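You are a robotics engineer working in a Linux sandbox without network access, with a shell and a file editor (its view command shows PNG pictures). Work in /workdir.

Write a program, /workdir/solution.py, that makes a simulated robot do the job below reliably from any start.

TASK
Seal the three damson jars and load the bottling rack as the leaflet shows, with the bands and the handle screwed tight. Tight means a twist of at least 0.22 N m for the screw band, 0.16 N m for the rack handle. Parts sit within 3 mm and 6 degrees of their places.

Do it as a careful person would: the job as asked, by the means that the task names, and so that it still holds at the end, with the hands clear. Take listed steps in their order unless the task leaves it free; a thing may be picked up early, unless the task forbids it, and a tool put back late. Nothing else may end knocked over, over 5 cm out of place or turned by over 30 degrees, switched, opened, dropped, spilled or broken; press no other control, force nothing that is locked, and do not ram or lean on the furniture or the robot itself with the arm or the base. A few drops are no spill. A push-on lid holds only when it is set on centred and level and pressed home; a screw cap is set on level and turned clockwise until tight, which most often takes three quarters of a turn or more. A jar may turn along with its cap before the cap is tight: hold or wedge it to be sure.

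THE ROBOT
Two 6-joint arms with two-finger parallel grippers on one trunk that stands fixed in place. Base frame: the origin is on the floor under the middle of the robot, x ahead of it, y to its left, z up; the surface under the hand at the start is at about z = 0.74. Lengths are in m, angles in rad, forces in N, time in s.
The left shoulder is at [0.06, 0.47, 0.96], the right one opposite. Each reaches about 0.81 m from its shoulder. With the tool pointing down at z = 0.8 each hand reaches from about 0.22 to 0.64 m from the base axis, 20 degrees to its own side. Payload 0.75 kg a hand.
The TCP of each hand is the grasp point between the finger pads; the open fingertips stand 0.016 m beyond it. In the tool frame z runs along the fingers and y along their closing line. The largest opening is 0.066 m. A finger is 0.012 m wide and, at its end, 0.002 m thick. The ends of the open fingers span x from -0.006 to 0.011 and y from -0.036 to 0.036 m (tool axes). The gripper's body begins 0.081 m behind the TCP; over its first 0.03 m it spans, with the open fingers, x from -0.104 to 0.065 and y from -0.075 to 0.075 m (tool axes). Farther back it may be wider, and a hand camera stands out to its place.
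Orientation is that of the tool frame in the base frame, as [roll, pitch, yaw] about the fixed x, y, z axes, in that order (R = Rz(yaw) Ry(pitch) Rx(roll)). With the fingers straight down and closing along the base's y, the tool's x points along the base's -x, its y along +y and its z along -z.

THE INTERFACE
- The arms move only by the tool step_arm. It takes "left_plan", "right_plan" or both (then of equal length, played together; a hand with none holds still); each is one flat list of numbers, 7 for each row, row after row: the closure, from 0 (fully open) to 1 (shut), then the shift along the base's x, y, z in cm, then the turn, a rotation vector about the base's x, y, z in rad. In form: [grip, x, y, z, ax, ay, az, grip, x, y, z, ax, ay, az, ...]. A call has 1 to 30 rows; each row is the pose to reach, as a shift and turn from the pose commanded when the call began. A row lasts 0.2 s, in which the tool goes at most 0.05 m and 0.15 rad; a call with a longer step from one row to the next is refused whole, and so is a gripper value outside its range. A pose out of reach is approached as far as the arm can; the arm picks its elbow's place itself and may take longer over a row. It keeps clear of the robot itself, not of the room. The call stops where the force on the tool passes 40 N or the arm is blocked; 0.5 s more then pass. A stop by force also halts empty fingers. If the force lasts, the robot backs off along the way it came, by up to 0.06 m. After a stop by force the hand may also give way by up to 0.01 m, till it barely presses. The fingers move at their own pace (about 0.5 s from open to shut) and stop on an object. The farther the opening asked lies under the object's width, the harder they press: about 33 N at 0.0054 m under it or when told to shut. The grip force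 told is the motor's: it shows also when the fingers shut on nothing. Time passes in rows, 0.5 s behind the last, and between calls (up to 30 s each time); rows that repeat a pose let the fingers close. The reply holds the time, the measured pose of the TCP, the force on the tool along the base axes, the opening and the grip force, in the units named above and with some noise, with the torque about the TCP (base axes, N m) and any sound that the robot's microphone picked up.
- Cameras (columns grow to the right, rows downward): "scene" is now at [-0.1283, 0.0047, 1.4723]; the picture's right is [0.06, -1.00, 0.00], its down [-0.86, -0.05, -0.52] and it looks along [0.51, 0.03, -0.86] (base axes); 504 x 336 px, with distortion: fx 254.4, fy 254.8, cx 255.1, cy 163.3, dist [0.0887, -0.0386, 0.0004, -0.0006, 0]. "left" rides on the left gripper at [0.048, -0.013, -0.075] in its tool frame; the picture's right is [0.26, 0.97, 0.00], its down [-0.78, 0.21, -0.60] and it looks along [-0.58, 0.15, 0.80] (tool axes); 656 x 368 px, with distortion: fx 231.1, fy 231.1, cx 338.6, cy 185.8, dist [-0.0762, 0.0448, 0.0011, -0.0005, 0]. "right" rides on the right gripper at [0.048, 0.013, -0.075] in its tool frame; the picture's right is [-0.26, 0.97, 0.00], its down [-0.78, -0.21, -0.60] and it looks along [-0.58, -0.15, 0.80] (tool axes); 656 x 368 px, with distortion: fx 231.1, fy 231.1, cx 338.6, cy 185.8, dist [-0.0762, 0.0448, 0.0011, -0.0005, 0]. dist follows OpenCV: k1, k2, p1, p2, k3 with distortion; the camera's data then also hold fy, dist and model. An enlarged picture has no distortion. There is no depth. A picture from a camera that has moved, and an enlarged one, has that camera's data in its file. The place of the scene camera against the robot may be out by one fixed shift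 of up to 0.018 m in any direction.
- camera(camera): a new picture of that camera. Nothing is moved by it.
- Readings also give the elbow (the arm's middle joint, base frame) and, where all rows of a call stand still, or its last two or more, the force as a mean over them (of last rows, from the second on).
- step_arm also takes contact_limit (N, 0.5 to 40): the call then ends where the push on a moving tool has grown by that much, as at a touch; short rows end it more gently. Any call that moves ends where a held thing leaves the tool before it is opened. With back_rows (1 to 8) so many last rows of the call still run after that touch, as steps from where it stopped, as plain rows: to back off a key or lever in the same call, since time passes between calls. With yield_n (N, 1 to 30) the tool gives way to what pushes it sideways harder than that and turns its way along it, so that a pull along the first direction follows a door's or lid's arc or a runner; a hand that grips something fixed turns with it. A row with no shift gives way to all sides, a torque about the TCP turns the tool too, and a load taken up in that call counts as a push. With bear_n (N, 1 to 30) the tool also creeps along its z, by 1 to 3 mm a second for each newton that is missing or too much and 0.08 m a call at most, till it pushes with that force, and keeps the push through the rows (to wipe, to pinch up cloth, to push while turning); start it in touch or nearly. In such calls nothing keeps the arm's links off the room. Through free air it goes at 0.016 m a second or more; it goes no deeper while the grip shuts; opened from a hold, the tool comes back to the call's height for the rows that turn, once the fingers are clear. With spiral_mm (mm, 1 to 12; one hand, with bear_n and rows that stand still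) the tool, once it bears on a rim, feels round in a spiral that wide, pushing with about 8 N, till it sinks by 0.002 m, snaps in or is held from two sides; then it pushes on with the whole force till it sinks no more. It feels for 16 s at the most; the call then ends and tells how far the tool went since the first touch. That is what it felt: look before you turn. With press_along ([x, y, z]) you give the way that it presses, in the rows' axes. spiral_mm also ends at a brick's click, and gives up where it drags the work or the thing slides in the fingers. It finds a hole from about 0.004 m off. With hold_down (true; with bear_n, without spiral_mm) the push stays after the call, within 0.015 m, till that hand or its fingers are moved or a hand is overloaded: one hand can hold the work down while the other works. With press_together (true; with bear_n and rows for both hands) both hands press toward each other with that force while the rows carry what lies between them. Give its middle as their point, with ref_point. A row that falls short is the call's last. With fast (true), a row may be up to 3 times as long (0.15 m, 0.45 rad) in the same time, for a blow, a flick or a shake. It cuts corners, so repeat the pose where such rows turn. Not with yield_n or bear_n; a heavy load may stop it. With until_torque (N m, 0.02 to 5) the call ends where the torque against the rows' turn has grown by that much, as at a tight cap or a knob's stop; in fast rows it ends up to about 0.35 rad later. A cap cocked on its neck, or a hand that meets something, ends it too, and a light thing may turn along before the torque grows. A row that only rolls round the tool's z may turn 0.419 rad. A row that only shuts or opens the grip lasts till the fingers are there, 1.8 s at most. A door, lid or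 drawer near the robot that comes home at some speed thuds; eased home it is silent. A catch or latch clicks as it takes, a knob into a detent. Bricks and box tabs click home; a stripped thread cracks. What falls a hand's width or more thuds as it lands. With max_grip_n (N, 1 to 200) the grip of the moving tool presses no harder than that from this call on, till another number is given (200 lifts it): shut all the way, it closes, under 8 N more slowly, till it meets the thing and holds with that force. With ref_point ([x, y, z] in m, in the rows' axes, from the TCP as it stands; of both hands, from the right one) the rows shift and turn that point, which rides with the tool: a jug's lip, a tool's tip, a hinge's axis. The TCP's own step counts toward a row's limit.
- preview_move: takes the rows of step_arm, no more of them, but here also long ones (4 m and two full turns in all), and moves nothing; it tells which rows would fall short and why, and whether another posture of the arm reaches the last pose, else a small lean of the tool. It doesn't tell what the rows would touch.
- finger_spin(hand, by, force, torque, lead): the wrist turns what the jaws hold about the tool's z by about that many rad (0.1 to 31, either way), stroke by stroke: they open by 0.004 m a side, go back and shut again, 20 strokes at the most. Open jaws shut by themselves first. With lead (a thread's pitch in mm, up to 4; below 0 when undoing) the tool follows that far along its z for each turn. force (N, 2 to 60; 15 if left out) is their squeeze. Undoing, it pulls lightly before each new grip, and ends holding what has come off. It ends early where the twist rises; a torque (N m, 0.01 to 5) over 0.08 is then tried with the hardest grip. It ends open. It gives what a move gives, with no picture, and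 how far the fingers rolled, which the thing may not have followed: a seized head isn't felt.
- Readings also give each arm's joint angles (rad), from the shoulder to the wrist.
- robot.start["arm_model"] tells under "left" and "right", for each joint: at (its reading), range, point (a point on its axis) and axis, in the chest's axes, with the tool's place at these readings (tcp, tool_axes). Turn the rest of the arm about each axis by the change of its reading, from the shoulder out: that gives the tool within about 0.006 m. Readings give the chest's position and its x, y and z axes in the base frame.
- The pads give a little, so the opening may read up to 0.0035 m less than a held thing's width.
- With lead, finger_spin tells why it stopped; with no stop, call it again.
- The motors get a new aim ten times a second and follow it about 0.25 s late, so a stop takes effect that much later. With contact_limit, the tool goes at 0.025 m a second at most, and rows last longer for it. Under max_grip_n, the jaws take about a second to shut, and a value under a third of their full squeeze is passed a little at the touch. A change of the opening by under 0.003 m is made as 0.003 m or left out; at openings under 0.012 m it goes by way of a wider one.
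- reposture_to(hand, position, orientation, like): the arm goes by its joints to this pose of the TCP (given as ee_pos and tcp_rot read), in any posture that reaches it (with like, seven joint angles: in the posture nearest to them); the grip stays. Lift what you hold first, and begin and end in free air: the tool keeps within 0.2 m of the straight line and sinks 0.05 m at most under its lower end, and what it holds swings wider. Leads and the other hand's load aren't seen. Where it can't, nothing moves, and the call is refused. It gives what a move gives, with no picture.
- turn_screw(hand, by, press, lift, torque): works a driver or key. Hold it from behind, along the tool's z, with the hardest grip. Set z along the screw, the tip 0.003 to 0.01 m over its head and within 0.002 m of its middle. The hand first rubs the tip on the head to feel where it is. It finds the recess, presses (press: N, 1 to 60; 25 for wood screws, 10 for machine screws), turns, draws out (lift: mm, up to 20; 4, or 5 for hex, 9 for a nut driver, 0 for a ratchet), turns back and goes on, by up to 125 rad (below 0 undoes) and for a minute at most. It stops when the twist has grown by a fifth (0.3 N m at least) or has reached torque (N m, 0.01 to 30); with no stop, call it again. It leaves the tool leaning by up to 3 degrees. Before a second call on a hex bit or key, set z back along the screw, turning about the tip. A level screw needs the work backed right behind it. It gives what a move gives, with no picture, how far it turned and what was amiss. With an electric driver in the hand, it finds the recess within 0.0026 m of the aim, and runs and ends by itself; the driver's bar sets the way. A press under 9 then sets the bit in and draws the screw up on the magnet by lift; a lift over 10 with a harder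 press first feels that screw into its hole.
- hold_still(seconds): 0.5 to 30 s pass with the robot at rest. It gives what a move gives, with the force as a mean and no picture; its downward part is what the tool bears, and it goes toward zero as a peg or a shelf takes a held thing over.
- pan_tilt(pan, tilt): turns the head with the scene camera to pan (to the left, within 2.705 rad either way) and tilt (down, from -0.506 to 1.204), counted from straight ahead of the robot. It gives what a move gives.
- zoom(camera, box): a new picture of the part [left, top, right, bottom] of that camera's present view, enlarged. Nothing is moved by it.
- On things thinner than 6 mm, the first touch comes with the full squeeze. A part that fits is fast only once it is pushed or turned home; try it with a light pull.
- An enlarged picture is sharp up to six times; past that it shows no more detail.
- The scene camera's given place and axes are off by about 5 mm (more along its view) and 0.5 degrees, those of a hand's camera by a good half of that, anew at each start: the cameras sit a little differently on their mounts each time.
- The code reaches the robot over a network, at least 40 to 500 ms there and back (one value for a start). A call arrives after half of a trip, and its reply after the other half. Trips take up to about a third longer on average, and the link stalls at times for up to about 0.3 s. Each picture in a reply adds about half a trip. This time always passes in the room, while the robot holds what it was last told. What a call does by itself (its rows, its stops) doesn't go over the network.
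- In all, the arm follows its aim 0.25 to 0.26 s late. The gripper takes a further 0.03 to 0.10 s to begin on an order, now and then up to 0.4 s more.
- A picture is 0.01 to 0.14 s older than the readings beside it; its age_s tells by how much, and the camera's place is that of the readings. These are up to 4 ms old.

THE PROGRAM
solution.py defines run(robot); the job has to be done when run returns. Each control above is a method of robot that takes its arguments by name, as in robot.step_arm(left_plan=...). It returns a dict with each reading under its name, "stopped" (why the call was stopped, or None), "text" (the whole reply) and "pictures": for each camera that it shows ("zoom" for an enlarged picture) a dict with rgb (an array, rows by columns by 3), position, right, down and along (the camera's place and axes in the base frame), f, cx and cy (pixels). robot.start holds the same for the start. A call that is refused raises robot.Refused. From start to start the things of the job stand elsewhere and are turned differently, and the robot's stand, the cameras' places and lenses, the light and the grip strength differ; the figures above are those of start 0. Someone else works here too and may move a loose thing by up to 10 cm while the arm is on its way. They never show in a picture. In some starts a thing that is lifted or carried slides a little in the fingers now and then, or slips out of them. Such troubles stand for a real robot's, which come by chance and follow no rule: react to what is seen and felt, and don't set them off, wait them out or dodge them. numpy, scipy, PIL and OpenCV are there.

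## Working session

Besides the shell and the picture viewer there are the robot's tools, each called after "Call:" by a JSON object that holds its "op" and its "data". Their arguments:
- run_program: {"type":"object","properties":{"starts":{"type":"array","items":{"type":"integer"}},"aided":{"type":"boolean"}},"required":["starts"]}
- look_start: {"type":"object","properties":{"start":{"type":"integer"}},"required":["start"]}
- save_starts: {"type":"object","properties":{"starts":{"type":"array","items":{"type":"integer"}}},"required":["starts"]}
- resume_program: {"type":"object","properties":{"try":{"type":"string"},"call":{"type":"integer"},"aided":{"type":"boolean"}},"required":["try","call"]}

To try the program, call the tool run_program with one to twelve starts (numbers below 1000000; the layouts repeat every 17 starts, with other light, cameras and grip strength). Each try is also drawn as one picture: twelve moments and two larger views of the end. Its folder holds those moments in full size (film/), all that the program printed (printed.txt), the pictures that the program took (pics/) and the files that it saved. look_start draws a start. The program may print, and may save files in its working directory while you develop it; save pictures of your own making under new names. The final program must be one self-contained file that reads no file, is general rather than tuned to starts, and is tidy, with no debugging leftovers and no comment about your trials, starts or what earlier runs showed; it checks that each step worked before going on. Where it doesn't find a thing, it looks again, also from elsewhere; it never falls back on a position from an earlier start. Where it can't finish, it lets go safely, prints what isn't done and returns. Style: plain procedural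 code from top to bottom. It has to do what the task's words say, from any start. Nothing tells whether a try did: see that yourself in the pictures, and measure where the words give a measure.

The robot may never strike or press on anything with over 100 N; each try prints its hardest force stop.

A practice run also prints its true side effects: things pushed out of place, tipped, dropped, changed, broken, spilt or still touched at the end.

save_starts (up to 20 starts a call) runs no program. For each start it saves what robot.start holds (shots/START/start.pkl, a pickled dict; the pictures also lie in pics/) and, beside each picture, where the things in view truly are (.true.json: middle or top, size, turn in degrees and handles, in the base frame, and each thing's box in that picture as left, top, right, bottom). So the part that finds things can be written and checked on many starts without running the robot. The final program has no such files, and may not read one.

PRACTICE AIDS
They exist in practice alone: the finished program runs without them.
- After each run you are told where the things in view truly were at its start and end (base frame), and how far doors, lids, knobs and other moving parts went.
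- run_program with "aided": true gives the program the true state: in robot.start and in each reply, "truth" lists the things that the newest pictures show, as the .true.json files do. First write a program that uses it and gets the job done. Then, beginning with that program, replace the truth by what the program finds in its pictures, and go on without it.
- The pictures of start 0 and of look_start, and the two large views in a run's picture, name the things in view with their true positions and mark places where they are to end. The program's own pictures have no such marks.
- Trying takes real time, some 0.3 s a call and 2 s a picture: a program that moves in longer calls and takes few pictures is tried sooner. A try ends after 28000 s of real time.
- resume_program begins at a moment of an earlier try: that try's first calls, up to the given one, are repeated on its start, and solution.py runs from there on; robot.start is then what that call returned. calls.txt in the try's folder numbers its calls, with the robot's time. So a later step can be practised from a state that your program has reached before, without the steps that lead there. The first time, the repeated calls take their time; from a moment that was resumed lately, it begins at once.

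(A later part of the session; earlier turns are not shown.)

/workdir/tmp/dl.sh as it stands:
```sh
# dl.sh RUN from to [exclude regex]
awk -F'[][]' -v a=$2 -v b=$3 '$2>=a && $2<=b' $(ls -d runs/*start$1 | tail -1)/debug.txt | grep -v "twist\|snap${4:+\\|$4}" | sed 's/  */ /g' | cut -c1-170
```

```bash
cd /workdir && sh tmp/dl.sh 14 335 385 | grep -v "over\|settled" | head -30; echo ...; sh tmp/dl.sh 14 880 905 | head -20
```

```text
[335] fit v66 lid good 0.98 n 164 motion [-1. -0.9 0.4 3.8 2.1 -0.3] at [500.8 50. 900.4]
[335] fit v66 rack good 0.93 n 70 motion [-0.3 0.8 1.2 0.5 -1.6 -8.1] at [455.6 41.8 758.3]
[335] fit v66 ring good 0.71 n 181 motion [ 0.4 -0.9 -0.2 0.3 3.4 0. ] at [521.3 49.7 830.3]
[340] fit v67 lid good 1.00 n 248 motion [-0. 0. 0.1 3. -2.4 -0.3] at [521.9 50.6 837.7]
[344] fit v68 rack good 0.95 n 153 motion [ 0.7 0.5 0.2 -0.1 0.2 3.3] at [456.3 42.3 757.3]
[344] fit v68 lid good 0.97 n 228 motion [ 0.9 0.4 1.1 6.7 -5.7 -0.4] at [522.6 51.8 836.6]
[344] SITS True lid [0.9 0.4 1.1] tilt 0.5 lid:[533, 48, 836] y151 t0 jar:[532, 47, 790] y-6 t0
[344] PLAN band [638, 68, 752] tilt 0 err [-0.7, 1.6, 0.7] t0 left lean 45 w 0.06 -> (array([330., 180., 740.]), array([0., 0., 1.]))
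[349] fit v69 band good 0.29 n 200 motion [ 17. -58.9 -3.2 1.5 1.8 -0. ] at [655. 8.6 748.5]
[349] TRACE RuntimeError ['load:2428', 'make_move:2398', 'take:1892', 'grasp:1871', 'reach_round:1860']
[349] PRINT Trying again: the band is not where it was.
[350] SURVEY True
[368] fit v70 rack good 0.83 n 412 motion [ 0.2 -0.4 0.3 -0.8 0.4 -1.4] at [456.4 41.9 757.4]
[368] fit v70 handle good 0.76 n 161 motion [-1.4 0.3 -0. 1. 0. 0. ] at [ 347.9 -191.9 757.4]
[368] fit v70 band good 0.80 n 102 motion [ 0.5 0.2 -0.2 -9.1 14.5 -0. ] at [385.2 431. 751.4]
[368] fit v70 band good 0.81 n 94 motion [ 0.6 0.4 -0.2 -13.7 15.7 -0. ] at [491.3 534.7 751.5]
[368] fit v70 thermometer good 0.92 n 110 motion [ 0.2 1.1 -0.1 -3.6 -6.1 -0. ] at [ 525.6 -184.2 791.6]
[368] cand v70 band 0.65@[655, 12, 752] 0.13@[606, 11, 752] 0.03@[640, -36, 752]
[372] inspect v71 band True [0.39, 0.39] band [654, 11, 753] tilt 2 err [-0.2, 1.2, 2.0] t0
[372] surveyed, missing {}
[372] searched, missing {}
[372] PLAN band [385, 431, 752] tilt 0 err [-4.0, 0.8, 0.6] t0 left lean 24 w 0.06 -> 1
[376] fit v73 band good 0.66 n 279 motion [ 0.9 1.3 0.1 -6.5 5.9 -0.1] at [385.6 432.1 751.7]
[378] fit v74 band good 0.73 n 383 motion [-0.4 0. 0.4 1.1 -3.4 -0. ] at [385.3 432.1 752.1]
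[382] gripped band [385, 432, 752] tilt 0 err [-2.4, 2.1, 0.1] t0 width 0.0577 force 32.8 off [-0.9 0.9 0.3] moved [ 0.3 -0.2 -0.1]
...
[884] TIGHT left
[885] fit v134 rack good 0.58 n 359 motion [-0.3 1.8 -1.4 -2.8 -0.7 0.7] at [455.3 41.4 755.7]
[885] fit v134 band good 0.82 n 233 motion [-3.2 -2.6 -2.8 -5.6 1.5 -2. ] at [411.8 91.2 832.1]
[885] SITS True band [-3.2 -2.7 -2.8] tilt 0.3 band:[422, 87, 831] y-168 t0 jar:[422, 87, 790] y-111 t0
[885] TRACE RuntimeError ['load:2428', 'make_move:2397', 'next_move:1735', 'unblocking_move:1695']
[885] PRINT Trying again: the band cannot be reached.
[886] SURVEY True
[904] fit v135 rack good 0.81 n 400 motion [-1.1 -1.2 0.4 -0.6 0.3 21.6] at [454.2 40.1 757.5]
[904] fit v135 handle good 0.81 n 161 motion [-1.3 0.2 -0. 2.6 0.1 1. ] at [ 348. -191.9 757.4]
[904] fit v135 thermometer good 0.92 n 110 motion [ 0.3 1.1 -0.1 -2.6 -5.7 -0. ] at [ 525.6 -184.2 791.6]
[904] fit v135 band good 0.73 n 73 motion [-0.2 0.5 -0.1 12.5 3.8 -0.4] at [654.2 11.7 752.9]
[904] surveyed, missing {}
[904] searched, missing {}
[904] TRACE RuntimeError ['load:2428', 'make_move:2397', 'next_move:1735', 'unblocking_move:1695']
[904] PRINT Trying again: the band cannot be reached.
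[904] SURVEY True
```

```bash
cd /workdir && ls && wc -l src/*.py && mkdir -p bak/13 && cp -r src bak/13/ && cat src/h_plan.py
```

```text
__pycache__
bak
build.sh
dev
pics
runs
shots
solution.py
src
start0
tmp
   181 src/a_core.py
   300 src/c_vision.py
   187 src/d_motion.py
   155 src/e_space.py
   197 src/f_look.py
    61 src/g_cups.py
   392 src/g_find.py
   270 src/h_plan.py
   292 src/i_hands.py
   338 src/j_steps.py
    89 src/k_main.py
  2462 total


# ---------------------------------------------------------------- choosing grips

STROKE_STEP = np.pi / 24
STEADY_BEND = 0.62  # with its elbow straighter than this (rad), an arm jumps by millimetres
REGRIP_COST = 5.0
UPRIGHT = (0, 12, -12, 24, -24, 35, -35, 45, -45, 55)
LYING = (0, 10, 20, 30, 35, -35, 45, -45, 55, -55, 65, -65, 78, -78, 90, -90, 110, -110)
# Where a part is held: height on it (mm), width there (mm), how far off its axis (mm), how far behind the fingertips
# (mm), a cost, and the angles (degrees) between the tool and the part's axis.
HOLDS = {
    "jar": [(79, 53, 0, 7, 0, UPRIGHT), (75, 53, 0, -2, 4, (55,)), (72, 53, 0, -11, 8, (56,))],
    "ring": [(1.2, 5, 23.5, 4.4, 0, UPRIGHT), (1.2, 5, -23.5, 4.4, 0, UPRIGHT)],
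    "lid": [(5, 52, 0, 4.2, 0, UPRIGHT)],
    "band": [(15, 60, 0, 8, 0, UPRIGHT)],
    "handle": [(117, 34, 0, 7, 0, LYING), (83, 16, 0, 4, 1, (70, -70, 90, -90, 110, -110))],
    "thermometer": [(91.5, 42, 0, 7, 0, LYING), (66, 5.5, 0, 5, 1, (70, -70, 90, -90, 110, -110, 128, -128, 136, -136)),
                    (45, 5.5, 0, 6, 1, (150, -150, 165, -165))],
}
# The angles between which the hand's camera sees both a part and the seat that it goes into.
SEAT_LEAN = {"jar": (-46, 36), "lid": (-46, 46), "band": (-46, 46), "handle": (-1, 21), "thermometer": (-1, 36)}
WEIGHT = {"jar": 2.7, "ring": 0.2, "lid": 0.2, "band": 0.2, "handle": 0.8, "thermometer": 0.2}


def pad_point(up, below):
    """The middle of the finger's face where it stands this far above its lowest corner, up being a tool direction."""
    rim = np.array([finger_section(back, 0, 1)[corner] for back, corner in ((40, 0), (0, 0), (0, 2), (40, 2))])
    heights = rim @ up - (rim @ up).min() - below
    cuts = [a + (b - a) * p / (p - q) for a, b, p, q in zip(rim, rim[1:], heights, heights[1:]) if p * q < 0]
    return np.mean(cuts, axis=0) * [1, 0, 1]


def grips(kind):
    """The ways to hold a part; "pose" is the part's pose in the tool's frame."""
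    found = []
    for height, width, aside, back, cost, leans in HOLDS[kind]:
        for lean in np.radians(leans):
            R = (ry(-lean) @ DOWN).T
            pad = np.array([PAD - 0.07e-3 * back, 0, TIP - back / 1e3])
            if kind in ("ring", "lid"):
                pad = pad_point(R[:, 2], back / 1e3)
            found.append({"pose": (pad - R @ [0, aside / 1e3, height / 1e3], R), "pad": pad, "lean": lean, "number": len(found),
                          "cost": cost + 0.15 * (lean < 0) + 2 * max(0, -lean - 0.25) * (kind in FLAT),
                          "width": width / 1e3, "opening": min(MAX_OPENING, (width + (8 if width < 20 else 16)) / 1e3)})
    return found


def mishaps(kind, hand, grip):
    """How often this grip has been taken without the move ending well."""
    return WORLD["mishaps"].count((kind, hand, grip["number"]))


def way_out(tool):
    """The direction in which open fingers come and go."""
    return unit(UP - tool[1][:, 2])


def posture_cost(q):
    """Stretched, twisted and nearly singular postures are less exact."""
    limits = np.exp(-(np.minimum(q - JOINT_MIN, JOINT_MAX - q)) / 0.12).sum()
    return float(limits + 2 * np.exp((JOINT_MIN[2] - q[2]) / 0.3) + 0.25 * q[3] ** 2 + 0.02 * q[5] ** 2)


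def tool_at(pose, grip, spin):
    return compose((pose[0], pose[1] @ rz(spin)), invert(grip["pose"]))


def stance_cost(hand, tool, spheres, skip, bound=np.inf, rise=0.02):
    """How awkward it is to have the tool there and to come and go; infinite where it cannot be done."""
    askew = 6 * tool[1][2, 1] ** 2
    q = joints_for(hand, tool, 0.02) if tool[1][2, 2] < -0.4 and askew < bound else None
    if q is None or posture_cost(q) + askew > bound:
        return np.inf
    around = arm_spheres(hand, q, spheres)
    solid = around[around[:, 3] > 0]
    room = min(gap(around, skip, 0.015), gap(solid, skip, 0.02) - 0.004, headroom(solid) - 0.004)
    out = joints_for(hand, shifted(tool, 0.035 * way_out(tool)), 0.02)
    up = joints_for(hand, shifted(tool, rise * UP), 0.02)
    if room < 0.001 or headroom(around) < -0.004 or out is None or up is None or np.abs(up - q).max() > 1:
        return np.inf
    for share in (0.5, 1):
        room = min(room, gap(around + np.r_[0.035 * share * way_out(tool), 0], skip, 0.015))
    cost = max(posture_cost(q), posture_cost(up)) + 2.5 * np.exp(-room / 0.004) + askew
    cost += 300 * max(0.0, -headroom(around))
    return cost if room > 0.001 else np.inf


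def spins(pose):
    """Turns about a part's axis that are worth trying; the first has the jaws level."""
    axis = pose[1][:, 2]
    if abs(axis[2]) > 0.985:
        return np.arange(24) * np.pi / 12
    level = pose[1].T @ cross(UP, axis)
    first = np.arctan2(level[1], level[0]) - np.pi / 2
    return [first + half + off for off in (0, 0.2, -0.2, 0.35, -0.35, 0.5, -0.5, 0.6, -0.6) for half in (0, np.pi)]


def best_stance(hand, pose, grip, skip, rise=0.02):
    """The cost and tool pose of the best way to have the jaws round a part that has this pose."""
    spheres, best = hand_spheres(grip["opening"]), (np.inf, None)
    for spin in spins(pose):
        tool = tool_at(pose, grip, spin)
        cost = stance_cost(hand, tool, spheres, skip, best[0], rise)
        if cost < best[0]:
            best = cost, tool
    return best


def stances(kind, pose, skip, rise=0.02):
    """For each hand and grip (by its number) that can be had at this pose, the cost."""
    found = {}
    for hand in SIDE:
        if norm((pose[0] - SHOULDER[hand])[:2]) < 0.8 + HEIGHT[kind]:
            for number, grip in enumerate(grips(kind)):
                cost, tool = best_stance(hand, pose, grip, skip, rise)
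                if tool is not None:
                    cost += grip["cost"] + mishaps(kind, hand, grip)
                    cost += 400 * max(0.0, shoulder_load(hand, joints_for(hand, tool), WEIGHT[kind]) - EASY_LOAD)
                    found[hand, number] = cost + 1.5 * (1 + tool[1][2, 2])
    return found


def best_stroke(hand, pose, grip, skip, bend):
    """Tool poses, a step apart, along the longest clockwise turn of a part by this grip, the elbow keeping this bend."""
    spheres, run, best = hand_spheres(grip["opening"]), [], []
    tools = [tool_at(pose, grip, -i * STROKE_STEP) for i in range(round(2 * np.pi / STROKE_STEP))]
    free = [stance_cost(hand, tool, spheres, skip, 3.0) < np.inf and joints_for(hand, tool)[2] > bend for tool in tools]
    for tool, usable in zip(2 * tools, 2 * free):
        if not usable or run and np.abs(joints_for(hand, tool) - joints_for(hand, run[-1])).max() > 3 * STROKE_STEP:
            run = []
        run = run + [tool] if usable else []
        best = max(best, run, key=len)
    return best


# ---------------------------------------------------------------- choosing the next move

def lying_on(part):
    """The loose parts that lie over this one."""
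    def covered(a, b):
        eye = a["pose"][0] + 50 * UP
        p, R = b["pose"]
        return hidden(R.T @ (eye - p), (outline(a["kind"], a["pose"], eye, 0.002)[0] - p) @ R, SHAPE[b["kind"]]).sum()

    return [other for other in loose() if other is not part and covered(part, other) > covered(other, part)]


def resting_poses(part):
    """Poses in which a part can be put down on the bare table: some for each arm and some for both."""
    kind, table = part["kind"], WORLD["table"]
    spots = [p for p in table_grid(0.02).reshape(-1, 3) if cv2.pointPolygonTest(table, p[:2].tolist(), True) > 0.02]
    room = np.array([gap(np.r_[p + 0.008 * UP, 0][None], [part], 0.1) for p in spots])
    far = np.array([[norm((p - SHOULDER[hand])[:2]) for hand in SIDE] for p in spots])
    chosen, poses = [], []
    for awkward in 2 * [np.abs(far[:, 0] - 0.43), np.abs(far[:, 1] - 0.43), far.max(1), 2 * far.max(1)]:
        fresh = np.array([all(norm(p - other) > 0.07 for other in chosen) for p in spots])
        chosen.append(spots[np.argmax(np.minimum(room, SIZE[kind] + 0.04) - 0.2 * awkward + fresh + (room > 0.04))])
    tilts = {"handle": (0, 88.3), "thermometer": (78, 90, 180)}.get(kind, (0,))
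    for spot, tilt in itertools.product(chosen, np.radians(tilts)):
        for a in np.arange(8 if np.sin(tilt) > 0.5 else 1) * np.pi / 4:
            R = rz(a) @ ry(tilt)
            pose = np.r_[(spot - 0.7 * HEIGHT[kind] * R[:, 2])[:2], resting(kind, R)], R
            spheres = carried(pose, part_spheres(kind))
            if gap(spheres, [part]) > 0.012 and cv2.pointPolygonTest(table, pose[0][:2].tolist(), True) > 0:
                poses.append(pose)
    return poses


def detour(part, starts, goals):
    """The cheapest way to a grip among goals by putting the part down once or twice.

    Gives its cost, and the first move: hand and grip number, and the pose to put it down in.
    """
    stops = [(pose, with_full_rack(stances, part["kind"], pose, [part])) for pose in resting_poses(part)]
    held, best = {key: (cost, key, None) for key, cost in starts.items()}, (np.inf, None, None)
    for _ in range(2):
        before, held = held, {}
        for pose, here in stops:
            shared = [key for key in here if key in before]
            if shared:
                key = min(shared, key=lambda key: before[key][0] + here[key])
                cost, first, stop = before[key]
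                cramped = 60 * (0.03 - gap(carried(pose, part_spheres(part["kind"])), [part]))
                for then in here:
                    total = cost + here[key] + here[then] + cramped + REGRIP_COST
                    if total < held.get(then, (np.inf,))[0]:
                        held[then] = total, first, stop or pose
        for key in set(held) & set(goals):
            if held[key][0] + goals[key] < best[0]:
                best = (held[key][0] + goals[key],) + held[key][1:]
    return best


def seat_stances(kind, place, part):
    """The costs of the grips that can seat a part; one that leans far lets a lid or band swing when it touches."""
    found = stances(kind, seat_of(kind, place), [part] + stack(place), DEPTH[kind] + 0.015)
    leans, (least, most) = [np.degrees(grip["lean"]) for grip in grips(kind)], SEAT_LEAN.get(kind, (-90, 90))
    return {key: cost * (3 if kind == "handle" else 2) + 6 * (kind in ("lid", "band") and abs(leans[key[1]]) > 40)
            for key, cost in found.items() if least < leans[key[1]] < most}


def clearing_move(part, depth=0):
    """The move (part, hand and grip, pose) that puts a part, or first what is in its way, aside."""
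    starts = stances(part["kind"], part["pose"], [part])
    if lying_on(part) or not starts:
        return unblocking_move(part, depth)
    _, key, pose = detour(part, starts, {(hand, n): 0.5 * grip["cost"] + 2 * abs(abs(grip["lean"]) - 0.8) for hand in SIDE
                                         for n, grip in enumerate(grips(part["kind"]))})
    if key is None:
        raise RuntimeError(f"the {part['kind']} cannot be put aside")
    return part, key, pose


def unblocking_move(part, depth=0):
    """The move that takes away what lies on a part or keeps the fingers from it."""
    spheres = carried(part["pose"], part_spheres(part["kind"]))
    near = [other for other in loose() if other is not part and gap_to_part(spheres, other["kind"], other["pose"]) < 0.12]
    freeing = [some for n in (1, 2) for some in itertools.combinations(near, n)
               if not lying_on(part) and stances(part["kind"], part["pose"], [part, *some])]
    if depth > 2 or not freeing and not lying_on(part):
        raise RuntimeError(f"the {part['kind']} cannot be reached")
    return clearing_move((lying_on(part) or freeing[0])[0], depth + 1)


def with_full_rack(function, *arguments):
    """The function's result as it would be with a jar in each cup."""
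    parts = WORLD["parts"]
    WORLD["parts"] = parts + [{"kind": "jar", "pose": shifted(seat_of("jar", place), 0.006 * UP), "done": True}
                              for place in open_places("jar")]
    result = function(*arguments)
    WORLD["parts"] = parts
    return result


def in_the_way(part, kind):
    """Whether a part has to go before those of this kind are loaded: it lies on the rack, or jars would shut it in."""
    lowered = carried(shifted(part["pose"], -0.004 * UP), part_spheres(part["kind"]))
    if any(other.get("done") and gap_to_part(lowered, other["kind"], other["pose"]) < 0 for other in WORLD["parts"]):
        return True
    arguments = part["kind"], part["pose"], [part]
    return part["kind"] != kind == "jar" and not with_full_rack(stances, *arguments) and bool(stances(*arguments))


def next_move(kind):
    """What to do next for a part of this kind: the part, the hand and grip, and a place's number or a pose to go to."""
    parts, places = loose(kind), open_places(kind)
    for other in loose():
        if in_the_way(other, kind):
            return clearing_move(other)
    if not parts:
        raise RuntimeError(f"no {kind} is found")
    starts = [{} if lying_on(part) else stances(kind, part["pose"], [part]) for part in parts]
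    goals = [seat_stances(kind, place, parts[0]) for place in places]
    direct = {(i, j): min([(start[key] + goal[key], key) for key in start if key in goal] + [(4 * REGRIP_COST, ())])
              for i, start in enumerate(starts) for j, goal in enumerate(goals)}
    pairings = [list(zip(some, order_)) for some in itertools.permutations(range(len(parts)), min(len(parts), len(places)))
                for order_ in itertools.permutations(range(len(places)), len(some))]
    pairs = min(pairings, key=lambda pairs: sum(direct[pair][0] for pair in pairs))
    i, j = max(pairs, key=lambda pair: (bool(starts[pair[0]]), min(goals[pair[1]].values(), default=0)))
    if not starts[i]:
        return unblocking_move(parts[i])
    cost, key = direct[i, j]
    if cost > 1.5 * REGRIP_COST:
        longer, first, pose = detour(parts[i], starts[i], goals[j])
        if longer < cost or not key:
            if first is None:
                raise RuntimeError(f"no way is found to bring the {kind} to its place")
            return parts[i], first, pose
    return parts[i], key, places[j]
```

```bash
cd /workdir && cat src/a_core.py && cat dev/vis.py && cat tmp/w2.py tmp/par.sh
```

```text
"""Seal three damson jars and load the bottling rack as the leaflet shows."""
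import itertools

import cv2
import numpy as np
from scipy.optimize import least_squares
from scipy.spatial.transform import Rotation

# ---------------------------------------------------------------- geometry

TABLE = 0.74
UP = np.array([0.0, 0.0, 1.0])
EYE = np.eye(3)
DOWN = np.diag([-1.0, 1.0, -1.0])


def norm(v):
    return float(np.linalg.norm(v))


def unit(v):
    return np.asarray(v, float) / max(norm(v), 1e-12)


def cross(a, b):
    return np.array([a[1] * b[2] - a[2] * b[1], a[2] * b[0] - a[0] * b[2], a[0] * b[1] - a[1] * b[0]])


def rx(a):
    c, s = np.cos(a), np.sin(a)
    return np.array([[1, 0, 0], [0, c, -s], [0, s, c]])


def ry(a):
    c, s = np.cos(a), np.sin(a)
    return np.array([[c, 0, s], [0, 1, 0], [-s, 0, c]])


def rz(a):
    c, s = np.cos(a), np.sin(a)
    return np.array([[c, -s, 0], [s, c, 0], [0, 0, 1]])


def turn(v):
    """The rotation matrix of a rotation vector."""
    return cv2.Rodrigues(np.asarray(v, float))[0]


def turn_of(R):
    """The rotation vector of a rotation matrix."""
    return Rotation.from_matrix(R).as_rotvec()


def angle(a, b):
    return float(np.arctan2(norm(cross(a, b)), np.dot(a, b)))


def swing(a, b):
    """The smallest rotation that takes direction a to direction b."""
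    axis = cross(a, b)
    if norm(axis) < 1e-9:
        axis = cross(a, [0.6, 0.7, 0.3])
    return turn(unit(axis) * angle(a, b))


def heading(a):
    return np.array([np.cos(a), np.sin(a), 0.0])


def compose(a, b):
    """Poses are (position, rotation) pairs; this is pose b, given in frame a, in a's own frame of reference."""
    return a[0] + a[1] @ b[0], a[1] @ b[1]


def invert(a):
    return -a[1].T @ a[0], a[1].T


def shifted(a, d):
    return a[0] + d, a[1]


# ---------------------------------------------------------------- the arms' kinematics

SIDE = {"left": -1, "right": 1}
OTHER = {"left": "right", "right": "left"}
SHOULDER = {hand: np.array([0.06, -0.47 * s, 0.96]) for hand, s in SIDE.items()}
UPPER_ARM = np.array([0.05955, 0.0, 0.3])
FOREARM = 0.3
WRIST_TO_TCP = 0.1997
LINK_TO_TOOL = np.array([[0, 0, 1.0], [0, 1, 0], [-1, 0, 0]])
# Joint ranges that are used: the elbow stays bent and the wrist stays away from its straight, singular posture.
JOINT_MIN = np.array([-1.2, -1.1, 0.42, -2.9, 0.28, -2.97])
JOINT_MAX = np.array([1.7, 1.21, 2.9, 2.9, 2.12, 2.97])
OVERRUN = np.array([0.05, 0.01, 0.02, 0.05, 0.04, 0.05])  # how far a move that is under way may pass them
MAX_OPENING = 0.066

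ARM = {}


def chain(hand, q):
    """The nominal tool pose at joint angles q, with the joints' axes and a point on each."""
    s, base = SIDE[hand], SHOULDER[hand]
    waist = rz(s * q[0])
    upper = waist @ ry(q[1])
    fore = upper @ ry(q[2] - np.pi / 2)
    rolled = fore @ rx(s * q[3])
    palm = rolled @ ry(q[4]) @ rx(s * q[5])
    elbow = base + upper @ UPPER_ARM
    wrist = elbow + FOREARM * fore[:, 0]
    axes = np.array([s * UP, waist[:, 1], waist[:, 1], s * fore[:, 0], rolled[:, 1], s * palm[:, 0]])
    points = np.array([base, base, elbow, wrist, wrist, wrist])
    return wrist + WRIST_TO_TCP * palm[:, 0], palm @ LINK_TO_TOOL, axes, points


def forward(hand, q):
    return chain(hand, q)[:2]


def inverse(hand, pose):
    """Joint angles for a nominal tool pose, or None where it is out of reach."""
    s, palm = SIDE[hand], pose[1] @ LINK_TO_TOOL.T
    w = pose[0] - WRIST_TO_TCP * palm[:, 0] - SHOULDER[hand]
    out, a, d = np.hypot(w[0], w[1]), norm(UPPER_ARM), norm(w)
    if not 0.05 < d < a + FOREARM - 1e-4:
        return None
    kink = np.arctan2(UPPER_ARM[0], UPPER_ARM[2])
    waist = np.arctan2(w[1], w[0])
    lift = np.arctan2(out, w[2]) - np.arccos((a * a + d * d - FOREARM ** 2) / (2 * a * d)) - kink
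    bend = np.pi - np.arccos((a * a + FOREARM ** 2 - d * d) / (2 * a * FOREARM)) + kink
    M = (rz(waist) @ ry(lift + bend - np.pi / 2)).T @ palm
    return np.array([s * waist, lift, bend, s * np.arctan2(M[1, 0], -M[2, 0]),
                     np.arccos(np.clip(M[0, 0], -1, 1)), s * np.arctan2(M[0, 1], M[0, 2])])


def gravity_levers(q):
    """How hard the arm's weight pulls on each joint, as a lever arm in m."""
    pitch = q[1] + q[2] - np.pi / 2
    upper = UPPER_ARM[0] * np.cos(q[1]) + UPPER_ARM[2] * np.sin(q[1])
    palm = 0.03 * (np.cos(pitch) * np.cos(q[4]) - np.sin(pitch) * np.cos(q[3]) * np.sin(q[4]))
    fore = 0.52 * FOREARM * np.cos(pitch) + palm
    twist = -0.03 * np.cos(pitch) * np.sin(q[3]) * np.sin(q[4])
    nod = 0.03 * (np.cos(pitch) * np.cos(q[3]) * np.cos(q[4]) - np.sin(pitch) * np.sin(q[4]))
    return np.array([0.0, 0.83 * upper + fore, fore, twist, nod, 0.0])


# An arm's errors: joint zeros (6), bending under its weight (6), base shift and turn (6), camera shift and turn (6).
ERROR_SPREAD = np.array([0.02, 0.02, 0.02, 0.03, 0.03, 0.04, 1e-6, 0.03, 0.06, 0.1, 0.1, 1e-6,
                         0.008, 0.008, 0.008, 0.01, 0.01, 0.01, 0.004, 0.004, 0.004, 0.008, 0.008, 0.008])


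def camera_pose(hand, q, errors=None):
    """Where a hand's camera truly is when its arm reads q."""
    e = ARM[hand]["errors"] if errors is None else errors
    p, R = forward(hand, q + e[:6] + e[6:12] * gravity_levers(q))
    B = turn(e[15:18])
    flange = SHOULDER[hand] + e[12:15] + B @ (p - SHOULDER[hand]), B @ R
    mount = ARM[hand]["mount"]
    return compose(flange, (mount[0] + e[18:21], turn(e[21:24]) @ mount[1]))


def tool_pose(hand, q=None):
    """Where the fingers truly are when the arm reads q (by default: now)."""
    return compose(camera_pose(hand, ARM[hand]["q"] if q is None else q), ARM[hand]["fingers"])


def joints_for(hand, pose, margin=0.0):
    """The readings at which the fingers truly have this pose, or None where the arm cannot take it."""
    e, mount = ARM[hand]["errors"], ARM[hand]["mount"]
    camera = compose(pose, invert(ARM[hand]["fingers"]))
    p, R = compose(camera, invert((mount[0] + e[18:21], turn(e[21:24]) @ mount[1])))
    B = turn(-e[15:18])
    q = inverse(hand, (SHOULDER[hand] + B @ (p - SHOULDER[hand] - e[12:15]), B @ R))
    if q is None:
        return None
    q = q - e[:6]
    q = q - e[6:12] * gravity_levers(q)
    q[5] = (q[5] + np.pi) % (2 * np.pi) - np.pi
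    return q if (q > JOINT_MIN + margin).all() and (q < JOINT_MAX - margin).all() else None


import sys,pickle,glob,os
for f in sorted(glob.glob('/workdir/src/[a-y]_*.py')): exec(compile(open(f).read(),f,'exec'))
np.set_printoptions(precision=2,suppress=True,linewidth=200)
def overlay(view,parts,k=2,crop=True,covers=(),gamma=1.0,pad=25):
    im=cv2.resize(view['rgb'],None,fx=k,fy=k,interpolation=cv2.INTER_CUBIC); A=[]
    if gamma!=1: im=((im/255.)**gamma*255).astype(np.uint8)
    for i,(kind,pose) in enumerate(parts):
        P,p,n=seen_edges(view,kind,pose,covers); ok=in_view(view,p); A+=list(p[ok])
        for q,o in zip(p,ok): cv2.circle(im,(int((q[0]+.5)*k),int((q[1]+.5)*k)),1,[(0,255,255),(255,255,0),(255,0,255),(0,255,0)][i%4] if o else (90,90,255),-1)
    if crop and A:
        A=np.array(A); a=np.maximum(0,(A.min(0)-pad)*k).astype(int); b=((A.max(0)+pad)*k).astype(int); im=im[a[1]:b[1],a[0]:b[0]]
    return im
def sheet(ims,out='/workdir/tmp/a.png',cols=3,size=None,labels=None):
    if size: ims=[cv2.resize(i,None,fx=min(size[0]/i.shape[1],size[1]/i.shape[0]),fy=min(size[0]/i.shape[1],size[1]/i.shape[0]),interpolation=cv2.INTER_AREA) for i in ims]
    w=max(i.shape[1] for i in ims);h=max(i.shape[0] for i in ims)
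    W=np.zeros((h*((len(ims)+cols-1)//cols),w*cols,3),np.uint8)
    for j,im in enumerate(ims):
        W[(j//cols)*h:(j//cols)*h+im.shape[0],(j%cols)*w:(j%cols)*w+im.shape[1]]=im
        if labels: cv2.putText(W,str(labels[j]),((j%cols)*w+3,(j//cols)*h+14),0,0.5,(255,255,255),3); cv2.putText(W,str(labels[j]),((j%cols)*w+3,(j//cols)*h+14),0,0.5,(0,0,160),1)
    cv2.imwrite(out,W[...,::-1])
def loadlog(run): return pickle.load(open(f'/workdir/runs/{run}/log.pkl','rb'))
def mkview(d):
    rgb=cv2.imdecode(d['jpg'],1)[...,::-1].copy()
    v=dict(d,rgb=rgb,log=cv2.GaussianBlur(np.log(rgb.astype(np.float32)+20),(0,0),0.8),mask=np.unpackbits(d['mask'])[:d['shape'][0]*d['shape'][1]].reshape(d['shape'])>0)
    return v
def useworld(L): WORLD.update(L['world']); ARM.update(L['arm'])
def findrun(run):
    g=sorted(glob.glob(f'/workdir/runs/*{run}')); return os.path.basename(g[-1])
def crop(view,parts,covers=(),size=380,pad=20,gamma=0.8,dots=True,around=None):
    im=((view['rgb']/255.)**gamma*255); im[view['mask']]+=(0,0,25); im=np.clip(im,0,255).astype(np.uint8)
    pts=[seen_edges(view,k,pose,list(covers)+parts[:i]+parts[i+1:])[1] for i,(k,pose) in enumerate(parts)]; A=np.vstack(pts) if around is None else project(view,around); A=A[in_view(dict(view,mask=view['mask']&False),A)]
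    if not len(A): A=np.array([[0,0],im.shape[1::-1]])
    a=np.maximum(0,A.min(0)-pad).astype(int); b=np.minimum(im.shape[1::-1],A.max(0)+pad).astype(int)
    k=size/max(b-a); im=cv2.resize(im[a[1]:b[1],a[0]:b[0]],None,fx=k,fy=k,interpolation=cv2.INTER_CUBIC if k>1 else cv2.INTER_AREA)
    for i,p in enumerate(pts if dots else []):
        for u in ((p-a+.5)*k)[in_view(view,p)].astype(int): cv2.circle(im,(int(u[0]),int(u[1])),int(size>500),[(0,255,255),(255,255,0),(255,0,255)][i%3],-1)
    return im
# plan all moves offline
exec(open('/workdir/dev/data.py').read())
W=pickle.load(open(f'tmp/worlds{sys.argv[1]}.pkl','rb'))
for l,b in W.items():
    if len(sys.argv)>2 and str(l) not in sys.argv[2].split(','): continue
    a,w=pickle.loads(b); ARM.update(a); WORLD.clear(); WORLD.update(w,mishaps=[]); out=f"L{l}:"; t0=time.time()
    try:
        for kind in ("jar","ring","lid","band","handle","thermometer"):
            for n in range(9):
                if not open_places(kind): break
                part,(hand,g),goal=next_move(kind); k=part['kind']; G=grips(k)[g]; out+=f" {k[:2]}{hand[0].upper()}{np.degrees(G['lean']):.0f}"+('s' if G['cost']>=1 else '')
                if k=='jar':
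                    out+='[%.1f'%(1e3*shoulder_load(hand,joints_for(hand,best_stance(hand,part['pose'],G,[part])[1]),2.7))+(' %.1f]'%(1e3*shoulder_load(hand,joints_for(hand,best_stance(hand,seat_of(k,goal),G,[part],0.037)[1]),2.7)) if isinstance(goal,int) else ']')
                if isinstance(goal,int):
                    part.update(pose=seat_of(k,goal),place=goal,done=True); out+=f">{goal}"
                else: part['pose']=goal; out+=f">({goal[0][0]:.2f},{goal[0][1]:.2f},t{np.degrees(angle(goal[1][:,2],UP)):.0f})"
    except RuntimeError as e: out+=' FAIL '+str(e)
    print(out,f"{time.time()-t0:.0f}s",flush=True)
export OMP_NUM_THREADS=1; f=$1; shift; (python3 $f 0 "$@" > tmp/o0 2>&1 & python3 $f 1 "$@" > tmp/o1 2>&1; wait); cat tmp/o0 tmp/o1
python3 -c "
import cv2,numpy as np
a,b=cv2.imread('tmp/p0.png'),cv2.imread('tmp/p1.png'); w=max(a.shape[1],b.shape[1]); cv2.imwrite('tmp/a.png',np.vstack([np.pad(x,((0,0),(0,w-x.shape[1]),(0,0))) for x in (a,b)]))"
```

```bash
cd /workdir && cat src/i_hands.py src/k_main.py
```

```text
# ---------------------------------------------------------------- taking and setting down

SQUEEZE = {"ring": 12, "lid": 25}
LEAST_FIT = {"jar": 0.33, "ring": 0.45, "lid": 0.45, "band": 0.45, "held band": 0.63, "handle": 0.55, "thermometer": 0.42,
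             "rack": 0.55}


def covers_of(part):
    """All parts but this one, where they now are."""
    return [(other["kind"], compose(tool_pose(other["hand"]), other["grip"]) if other.get("hand") else other["pose"])
            for other in WORLD["parts"] if other is not part]


def best_of(fits):
    return max(fits, key=lambda fit: fit["good"])


def refit(view, part, search, spread, reach=0.001, sway=0.0):
    """Find a part again near where it is thought to be; tells whether it is there.

    With sway (rad), it is also tried leaning by that much. A jar shows many rims, and its fit may settle on the wrong ones.
    """
    kind, pose, covers = part["kind"], part["pose"], covers_of(part)
    fit = align([view], [(kind, pose)], spread, search, covers, reach)
    if kind == "jar" and search > 0.003 and fit["good"] < 0.5:
        starts = [shifted(pose, d) for d in lattice(0, 0, [-2, 2, 4])]
        fit = best_of([fit] + [align([view], [(kind, start)], spread, search, covers) for start in starts])
        starts = [shifted(fit["pose"], d) for d in lattice(*3 * [[-2.5, 0, 2.5]])]
        fit = best_of(align([view], [(kind, start)], [0.002] * 6, 0.0, covers) for start in starts)
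    if sway and fit["good"] < 0.8:
        leaning = polish([view], kind, pose, search, sway, covers)
        fit = leaning if leaning["good"] > fit["good"] + 0.1 and leaning["count"] > 0.6 * fit["count"] else fit
    if fit["good"] < LEAST_FIT[kind] or fit["count"] < 40:
        return False
    part["pose"] = plumbed(kind, fit["pose"])
    return True


def see_rack(view):
    """Find the rack again, and with it all that it holds; tells whether it is seen."""
    rack = WORLD["rack"]
    before, rack["pose"] = rack["pose"], levelled(rack["pose"])
    if refit(view, rack, 0.012, [0.004, 0.004, 0.0015, 0.004, 0.004, 0.02], 0.0007):
        move_rack(rack["pose"])
        return True
    rack["pose"] = before
    return False


def in_sight(hand, q, kind, pose, near, reach=0.05):
    """The share of a part's edges within reach of a point that a hand's camera would see at readings q."""
    arm = ARM[hand]
    view = dict(arm["lens"], pose=camera_pose(hand, q), tool=tool_pose(hand, q))
    mask_fingers(view, arm["width"])
    held = [(arm["held"]["kind"], compose(view["tool"], arm["held"]["grip"]))] if arm["held"] else []
    covers = [other for other in others_than() if other[1] is not pose]
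    every, (P, pixels, _) = seen_edges(view, kind, pose)[0], seen_edges(view, kind, pose, held + covers)
    seen = P[in_view(view, pixels, 12)]
    return (np.linalg.norm(seen - near, axis=1) < reach).sum() / ((np.linalg.norm(every - near, axis=1) < reach).sum() + 1)


def look_from(hand, tool, rises, part, near, reach=0.05):
    """Take the tool over a pose, by one of the rises, to where its camera has the best view of a part near a point."""
    spheres, choices, steps = tool_spheres(hand), [], np.linspace(-1.2e3, 1.2e3, 7) * reach
    for offset in lattice(steps, steps, 1e3 * np.array(rises)):
        q = joints_for(hand, shifted(tool, offset), 0.02)
        room = gap(arm_spheres(hand, q, spheres), (), 0.016) if q is not None and norm(offset[:2]) < 1.3 * reach else 0
        if room > 0.008:
            steep = unit(camera_pose(hand, q)[0] - near)[2]
            choices.append((in_sight(hand, q, part["kind"], part["pose"], near, reach) + 0.5 * min(steep, 0.85)
                            - 0.1 * norm(offset) / reach - 0.05 * posture_cost(q) + 15 * room, q))
    if not choices:
        raise RuntimeError(f"the {hand} arm cannot get over the {part['kind']}")
    travel(hand, max(choices, key=lambda choice: choice[0])[1])


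def stance(hand, pose, grip, skip, rise=0.02):
    tool = best_stance(hand, pose, grip, skip, rise)[1]
    if tool is None:
        raise RuntimeError(f"the {hand} hand has no room there")
    return tool


def facing(pose, grip, tool):
    """The tool pose for this grip on a part that is turned most nearly like tool."""
    R = pose[1].T @ tool[1] @ grip["pose"][1]
    return tool_at(pose, grip, np.arctan2(R[1, 0] - R[0, 1], R[0, 0] + R[1, 1]))


def holds(hand, grip):
    """Whether the jaws have stopped at the width of this grip."""
    return max(0.0015, grip["width"] - 0.005) < ARM[hand]["width"] < grip["width"] + 0.003


def close_in(hand, tool, pad):
    """Bring the open jaws straight in from close by; gives how far off they end, in units of what is to be expected."""
    settle(hand, shifted(tool, 0.02 * way_out(tool)), pad, [0.0015, 0.0015, 0.003, 0.03], 3)
    glide(hand, shifted(tool, 0.002 * UP), 0.005, free=False)
    return settle(hand, tool, pad, [0.0015, 0.0015, 0.001, 0.03], 5)


def reach_round(hand, part, grip, tool):
    """Look at a part from close by and bring the open jaws round it, the tool being turned about like tool."""
    kind = part["kind"]
    sway = 0.06 if kind in TILTS or part["pose"][1][2, 2] < 0.998 else 0.01
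    spread = [0.01, 0.01, 0.004 if part.get("done") else 0.002, sway, sway, sway]
    park(OTHER[hand])
    set_jaws(hand, grip["opening"])
    for tolerance in (4, 8):
        for distance, search in ((0.06, 0.02), (0.022, 0.004)):
            q = joints_for(hand, shifted(tool, distance * way_out(tool)))
            travel(hand, reachable(hand, shifted(tool, 0.035 * way_out(tool))) if q is None else q)
            if not refit(hand_view(hand, surroundings(kind, part["pose"], search + 0.003)), part, search, spread):
                forget(part)
                raise RuntimeError(f"the {kind} is not where it was")
            tool = facing(part["pose"], grip, tool)
        if close_in(hand, tool, grip["pad"]) < tolerance:
            return
        glide(hand, shifted(tool, 0.03 * way_out(tool)), 0.007, free=False)
    raise RuntimeError(f"the fingers do not get round the {kind}")


def grasp(hand, part, grip, tool, force):
    """Shut the jaws on a part; gives the tool's pose just before they shut. The grip counts as a mishap till all is well."""
    WORLD["mishaps"].append((part["kind"], hand, grip["number"]))
    reach_round(hand, part, grip, tool)
    tool = tool_pose(hand)
    set_jaws(hand, 0, force)
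    if not holds(hand, grip):
        raise RuntimeError(f"the jaws have missed the {part['kind']}")
    return tool


def lift(hand):
    """Raise the held part straight up till it is free of what it was in or round."""
    arm = ARM[hand]
    kind, pose = arm["held"]["kind"], compose(tool_pose(hand), arm["held"]["grip"])
    points = np.vstack([carried(other[1], part_spheres(other[0])) for other in others_than()])[:, :3]
    near = points[np.linalg.norm((points - middle(kind, pose))[:, :2], axis=1) < RADIUS[kind] + 0.005]
    height = max(0.04, near[:, 2].max(initial=0) - TABLE - headroom(carried(pose, part_spheres(kind))) + 0.015)
    drive(hand, [raised(hand, arm["q"], z) for z in np.r_[0.003, 0.008, np.arange(0.015, height, 0.012), height]])


def take(hand, part, grip):
    """Grip a part; the jaws have centred it between them."""
    arm, kind = ARM[hand], part["kind"]
    tool = grasp(hand, part, grip, stance(hand, part["pose"], grip, [part]), SQUEEZE.get(kind, 200))
    p, R = compose(invert(tool), part["pose"])
    centre = p + R[:, 2] * ((grip["pad"] - p) @ R[:, 2])
    square = swing(R[:, 2], R[:, 2] * [1, 0, 1])
    part["grip"] = centre * [1, 0, 1] + grip["pose"][0] * [0, 1, 0] + square @ (p - centre), square @ R
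    part["hold"], part["hand"], arm["held"], arm["weight"] = grip, hand, part, WEIGHT[kind]


def see_foot(view):
    """Learn from a close picture of a long part's foot how it has swung between the fingers."""
    part = ARM[view["hand"]]["held"]
    kind, pose, covers = part["kind"], compose(view["tool"], part["grip"]), covers_of(part)
    pad = view["tool"][0] + view["tool"][1] @ part["hold"]["pad"]
    fit = refine(lambda motion: [(view, None) + seen_edges(view, kind, moved(pose, pad, motion), covers)],
                 pad, [0.0001] * 3 + [0.01] * 3, np.zeros(6), 0.0008)
    part["grip"] = compose(invert(view["tool"]), moved(pose, pad, fit["motion"]))


def see_held(view):
    """Learn how the held part has slid, and swung about the jaws' closing line; tells whether it is seen."""
    part, (p, R) = ARM[view["hand"]]["held"], view["tool"]
    kind, pose, covers = part["kind"].replace("band", "held band"), compose(view["tool"], part["grip"]), covers_of(part)
    if kind == "jar":
        best = align([view], [(kind, pose)], [0.001] * 3 + [0.02] * 3, 0.0, covers)
    else:
        best = {"good": -1.0}
        for swung in (0.0, 0.15, -0.15, 0.3, -0.3, 0.45, -0.45):
            trial = moved(pose, p + R @ part["hold"]["pad"], np.r_[0, 0, 0, swung * R[:, 1]])
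            fit = align([view], [(kind, trial)], [0.003] * 3 + [0.06] * 3, 0.007, covers, 0.002)
            best = fit if fit["good"] > best["good"] + 0.07 else best
            if best["good"] > max(0.65, LEAST_FIT[kind] + 0.07):
                break
    seen = best["good"] > LEAST_FIT[kind] and best["count"] >= 40
    part["pose"] = best["pose"] if seen else pose
    part["grip"] = compose(invert(view["tool"]), part["pose"])
    return seen


def check_grip(hand, points=(), needed=True):
    """See how the part lies in the fingers, in a picture that also shows the points; gives that picture."""
    part = ARM[hand]["held"]
    view = hand_view(hand, np.vstack([surroundings(part["kind"], compose(tool_pose(hand), part["grip"]), 0.01), *points]))
    if not holds(hand, part["hold"]):
        raise RuntimeError(f"the {part['kind']} has slipped")
    if not see_held(view) and needed and part["kind"] != "jar":
        raise RuntimeError(f"the {part['kind']} is not in the fingers as it was")
    return view


def tool_for(hand, pose, like, skip):
    """The tool pose, turned about like this one if it can be, that brings the held part to a pose; or None."""
    part = ARM[hand]["held"]
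    grip = dict(part["hold"], pose=part["grip"])
    tool = facing(pose, grip, like)
    if joints_for(hand, tool, 0.01) is not None and angle(tool[1][:, 2], like[1][:, 2]) < 0.15:
        return tool
    return best_stance(hand, pose, grip, skip)[1]


def height_over(hand, pose):
    return compose(tool_pose(hand), ARM[hand]["held"]["grip"])[0][2] - pose[0][2]


def let_go(hand, opening):
    """Stop pressing, open the jaws and draw them away."""
    arm, tool = ARM[hand], tool_pose(hand)
    if arm["held"]:
        arm["held"].update(pose=compose(tool, arm["held"]["grip"]), hand=None)
    arm["held"], arm["weight"] = None, 0.0
    drive(hand, [arm["q"]], free=False)
    set_jaws(hand, opening)
    glide(hand, shifted(tool, 0.035 * way_out(tool)), 0.007)


def way_down(hand, tool):
    """How far the tool can sink till the held part meets the table or the gripper's body comes close to it."""
    part, body = ARM[hand]["held"], hand_spheres(MAX_OPENING)
    return min(headroom(carried(compose(tool, part["grip"]), part_spheres(part["kind"]))),
               headroom(carried(tool, body[body[:, 3] > 0])) - 0.003)


def release(hand):
    """Lower the held part the last bit on to the table, let go and see how it has come to rest."""
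    part, tool = ARM[hand]["held"], tool_pose(hand)
    glide(hand, shifted(tool, -(way_down(hand, tool) + 0.001) * UP), 0.002, free=False)
    let_go(hand, part["hold"]["opening"])
    view = hand_view(hand, surroundings(part["kind"], part["pose"], 0.02))
    if not refit(view, part, 0.006, [0.005] * 3 + [0.08] * 3) and not inspect(part):
        forget(part)
        raise RuntimeError(f"the {part['kind']} has not stayed where it was put")


def put_down(hand, pose):
    """Lay the held part on the table."""
    part = ARM[hand]["held"]
    tool = stance(hand, pose, part["hold"], [part])
    travel(hand, raised(hand, reachable(hand, tool), 0.05))
    check_grip(hand, needed=False)
    tool = tool_for(hand, pose, tool, [part]) or tool
    glide(hand, shifted(tool, (0.008 - way_down(hand, tool)) * UP))
    release(hand)


def draw_in(hand):
    """Draw a part that is too heavy to lift at this reach towards the shoulder and leave it there; tells whether it did."""
    arm, tool, spheres, ways = ARM[hand], tool_pose(hand), tool_spheres(hand), []

    def load(q):
        return max(EASY_LOAD, shoulder_load(hand, q, arm["weight"]))

    if load(arm["q"]) < HARD_LOAD:
        return False
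    room = min(0.008, gap(arm_spheres(hand, arm["q"], spheres)) - 0.0005)
    for veer in (0.0, 0.3, -0.3, 0.6, -0.6, 0.9, -0.9):
        way, inward = [arm["q"]], rz(veer) @ unit((SHOULDER[hand] - tool[0]) * [1, 1, 0])
        while load(way[-1]) > EASY_LOAD and len(way) < 60:
            q = joints_for(hand, shifted(tool, 0.002 * len(way) * inward + 0.004 * UP))
            if q is None or gap(arm_spheres(hand, q, spheres)) < room:
                break
            way.append(q)
        ways.append(way)
    way = min(ways, key=lambda way: load(way[-1]))
    if len(way) < 10:
        return False
    drive(hand, way[1:], free=False)
    release(hand)
    return True


def back_off():
    """After something went wrong: get the hands clear, keeping hold of what is still in them."""
    for hand, arm in ARM.items():
        if arm["held"] and not holds(hand, arm["held"]["hold"]):
            forget(arm["held"])
            arm["held"], arm["weight"] = None, 0.0
        if not arm["held"] and arm["closure"] == 1:
            set_jaws(hand, arm["width"] + 0.012)
        if arm["lost"]:
            recover_command(hand)
        height = tool_pose(hand)[0][2] - TABLE
        if arm["held"] and height < 0.26:
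            lift(hand)
        elif height < 0.2:
            drive(hand, [raised(hand, arm["q"], z) for z in (0.01, 0.025, 0.045)])


# ---------------------------------------------------------------- the job

MOST_FAILURES = 10


def empty_hands():
    """Put down what the hands hold; where a grip leaves no room for that, the part is let go just over the table."""
    for hand, arm in ARM.items():
        part = arm["held"]
        if part:
            poses = [(shifted(pose, z * UP), 1e3 * z) for pose in resting_poses(part) for z in (0.0, 0.012, 0.024)]
            put_down(hand, min(poses, key=lambda pair: best_stance(hand, pair[0], part["hold"], [part])[0] + pair[1])[0])


def slack(kind):
    """The parts of this kind that are in their places but still have to be screwed tight."""
    return [part for part in WORLD["parts"] if part["kind"] == kind in TIGHT and part.get("done") and not part.get("tight")]


def make_move(kind):
    """Bring a part of this kind, or one that is in its way, one move further."""
    part, (hand, number), goal = next_move(kind)
    take(hand, part, grips(part["kind"])[number])
    if not draw_in(hand):
        lift(hand)
        (put_in if isinstance(goal, int) else put_down)(hand, goal)
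    WORLD["mishaps"].pop()


def take_stock(kind, wary):
    """Empty the hands and see where everything is, parts of this kind in the rack included."""
    back_off()
    empty_hands()
    if "head error" not in WORLD:
        get_bearings()
    adopt(survey(wary), kind)
    search_table(wary)


def load(kind):
    """Put all parts of a kind in their places; after a failure, look at everything anew and go on."""
    failures, in_doubt = 0, missing(kind)
    for _ in range(50):
        if not slack(kind) and not open_places(kind):
            return
        try:
            if in_doubt:
                take_stock(kind, "table" in WORLD)
                in_doubt = False
            elif slack(kind):
                screw(slack(kind)[0])
            else:
                make_move(kind)
        except Exception as trouble:
            failures, in_doubt = failures + 1, True
            if failures > MOST_FAILURES:
                raise
            print(f"Trying again: {trouble}.")
    raise RuntimeError(f"the {kind} does not get to its place")


def finish_safely():
    """Put down what is still held and take the hands out of the way."""
    for _ in range(4):
        try:
            back_off()
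            empty_hands()
            for hand in SIDE:
                park(hand)
            return
        except Exception as trouble:
            print(f"While clearing up: {trouble}.")


def run(robot):
    to_do = list(STEPS)
    try:
        start_arms(robot)
        order("pan_tilt", pan=0.08, tilt=0.9)
        while to_do:
            load(to_do[0])
            to_do.pop(0)
        twists = [f"{part['kind']} {part['twist']:.2f}" for part in WORLD["parts"] if part.get("tight")]
        print(f"The rack is loaded. Twists felt (N m): {', '.join(twists)}.")
    except Exception as trouble:
        print(f"Giving up: {trouble}. Not done: {', '.join(to_do)}.")
    finish_safely()
```

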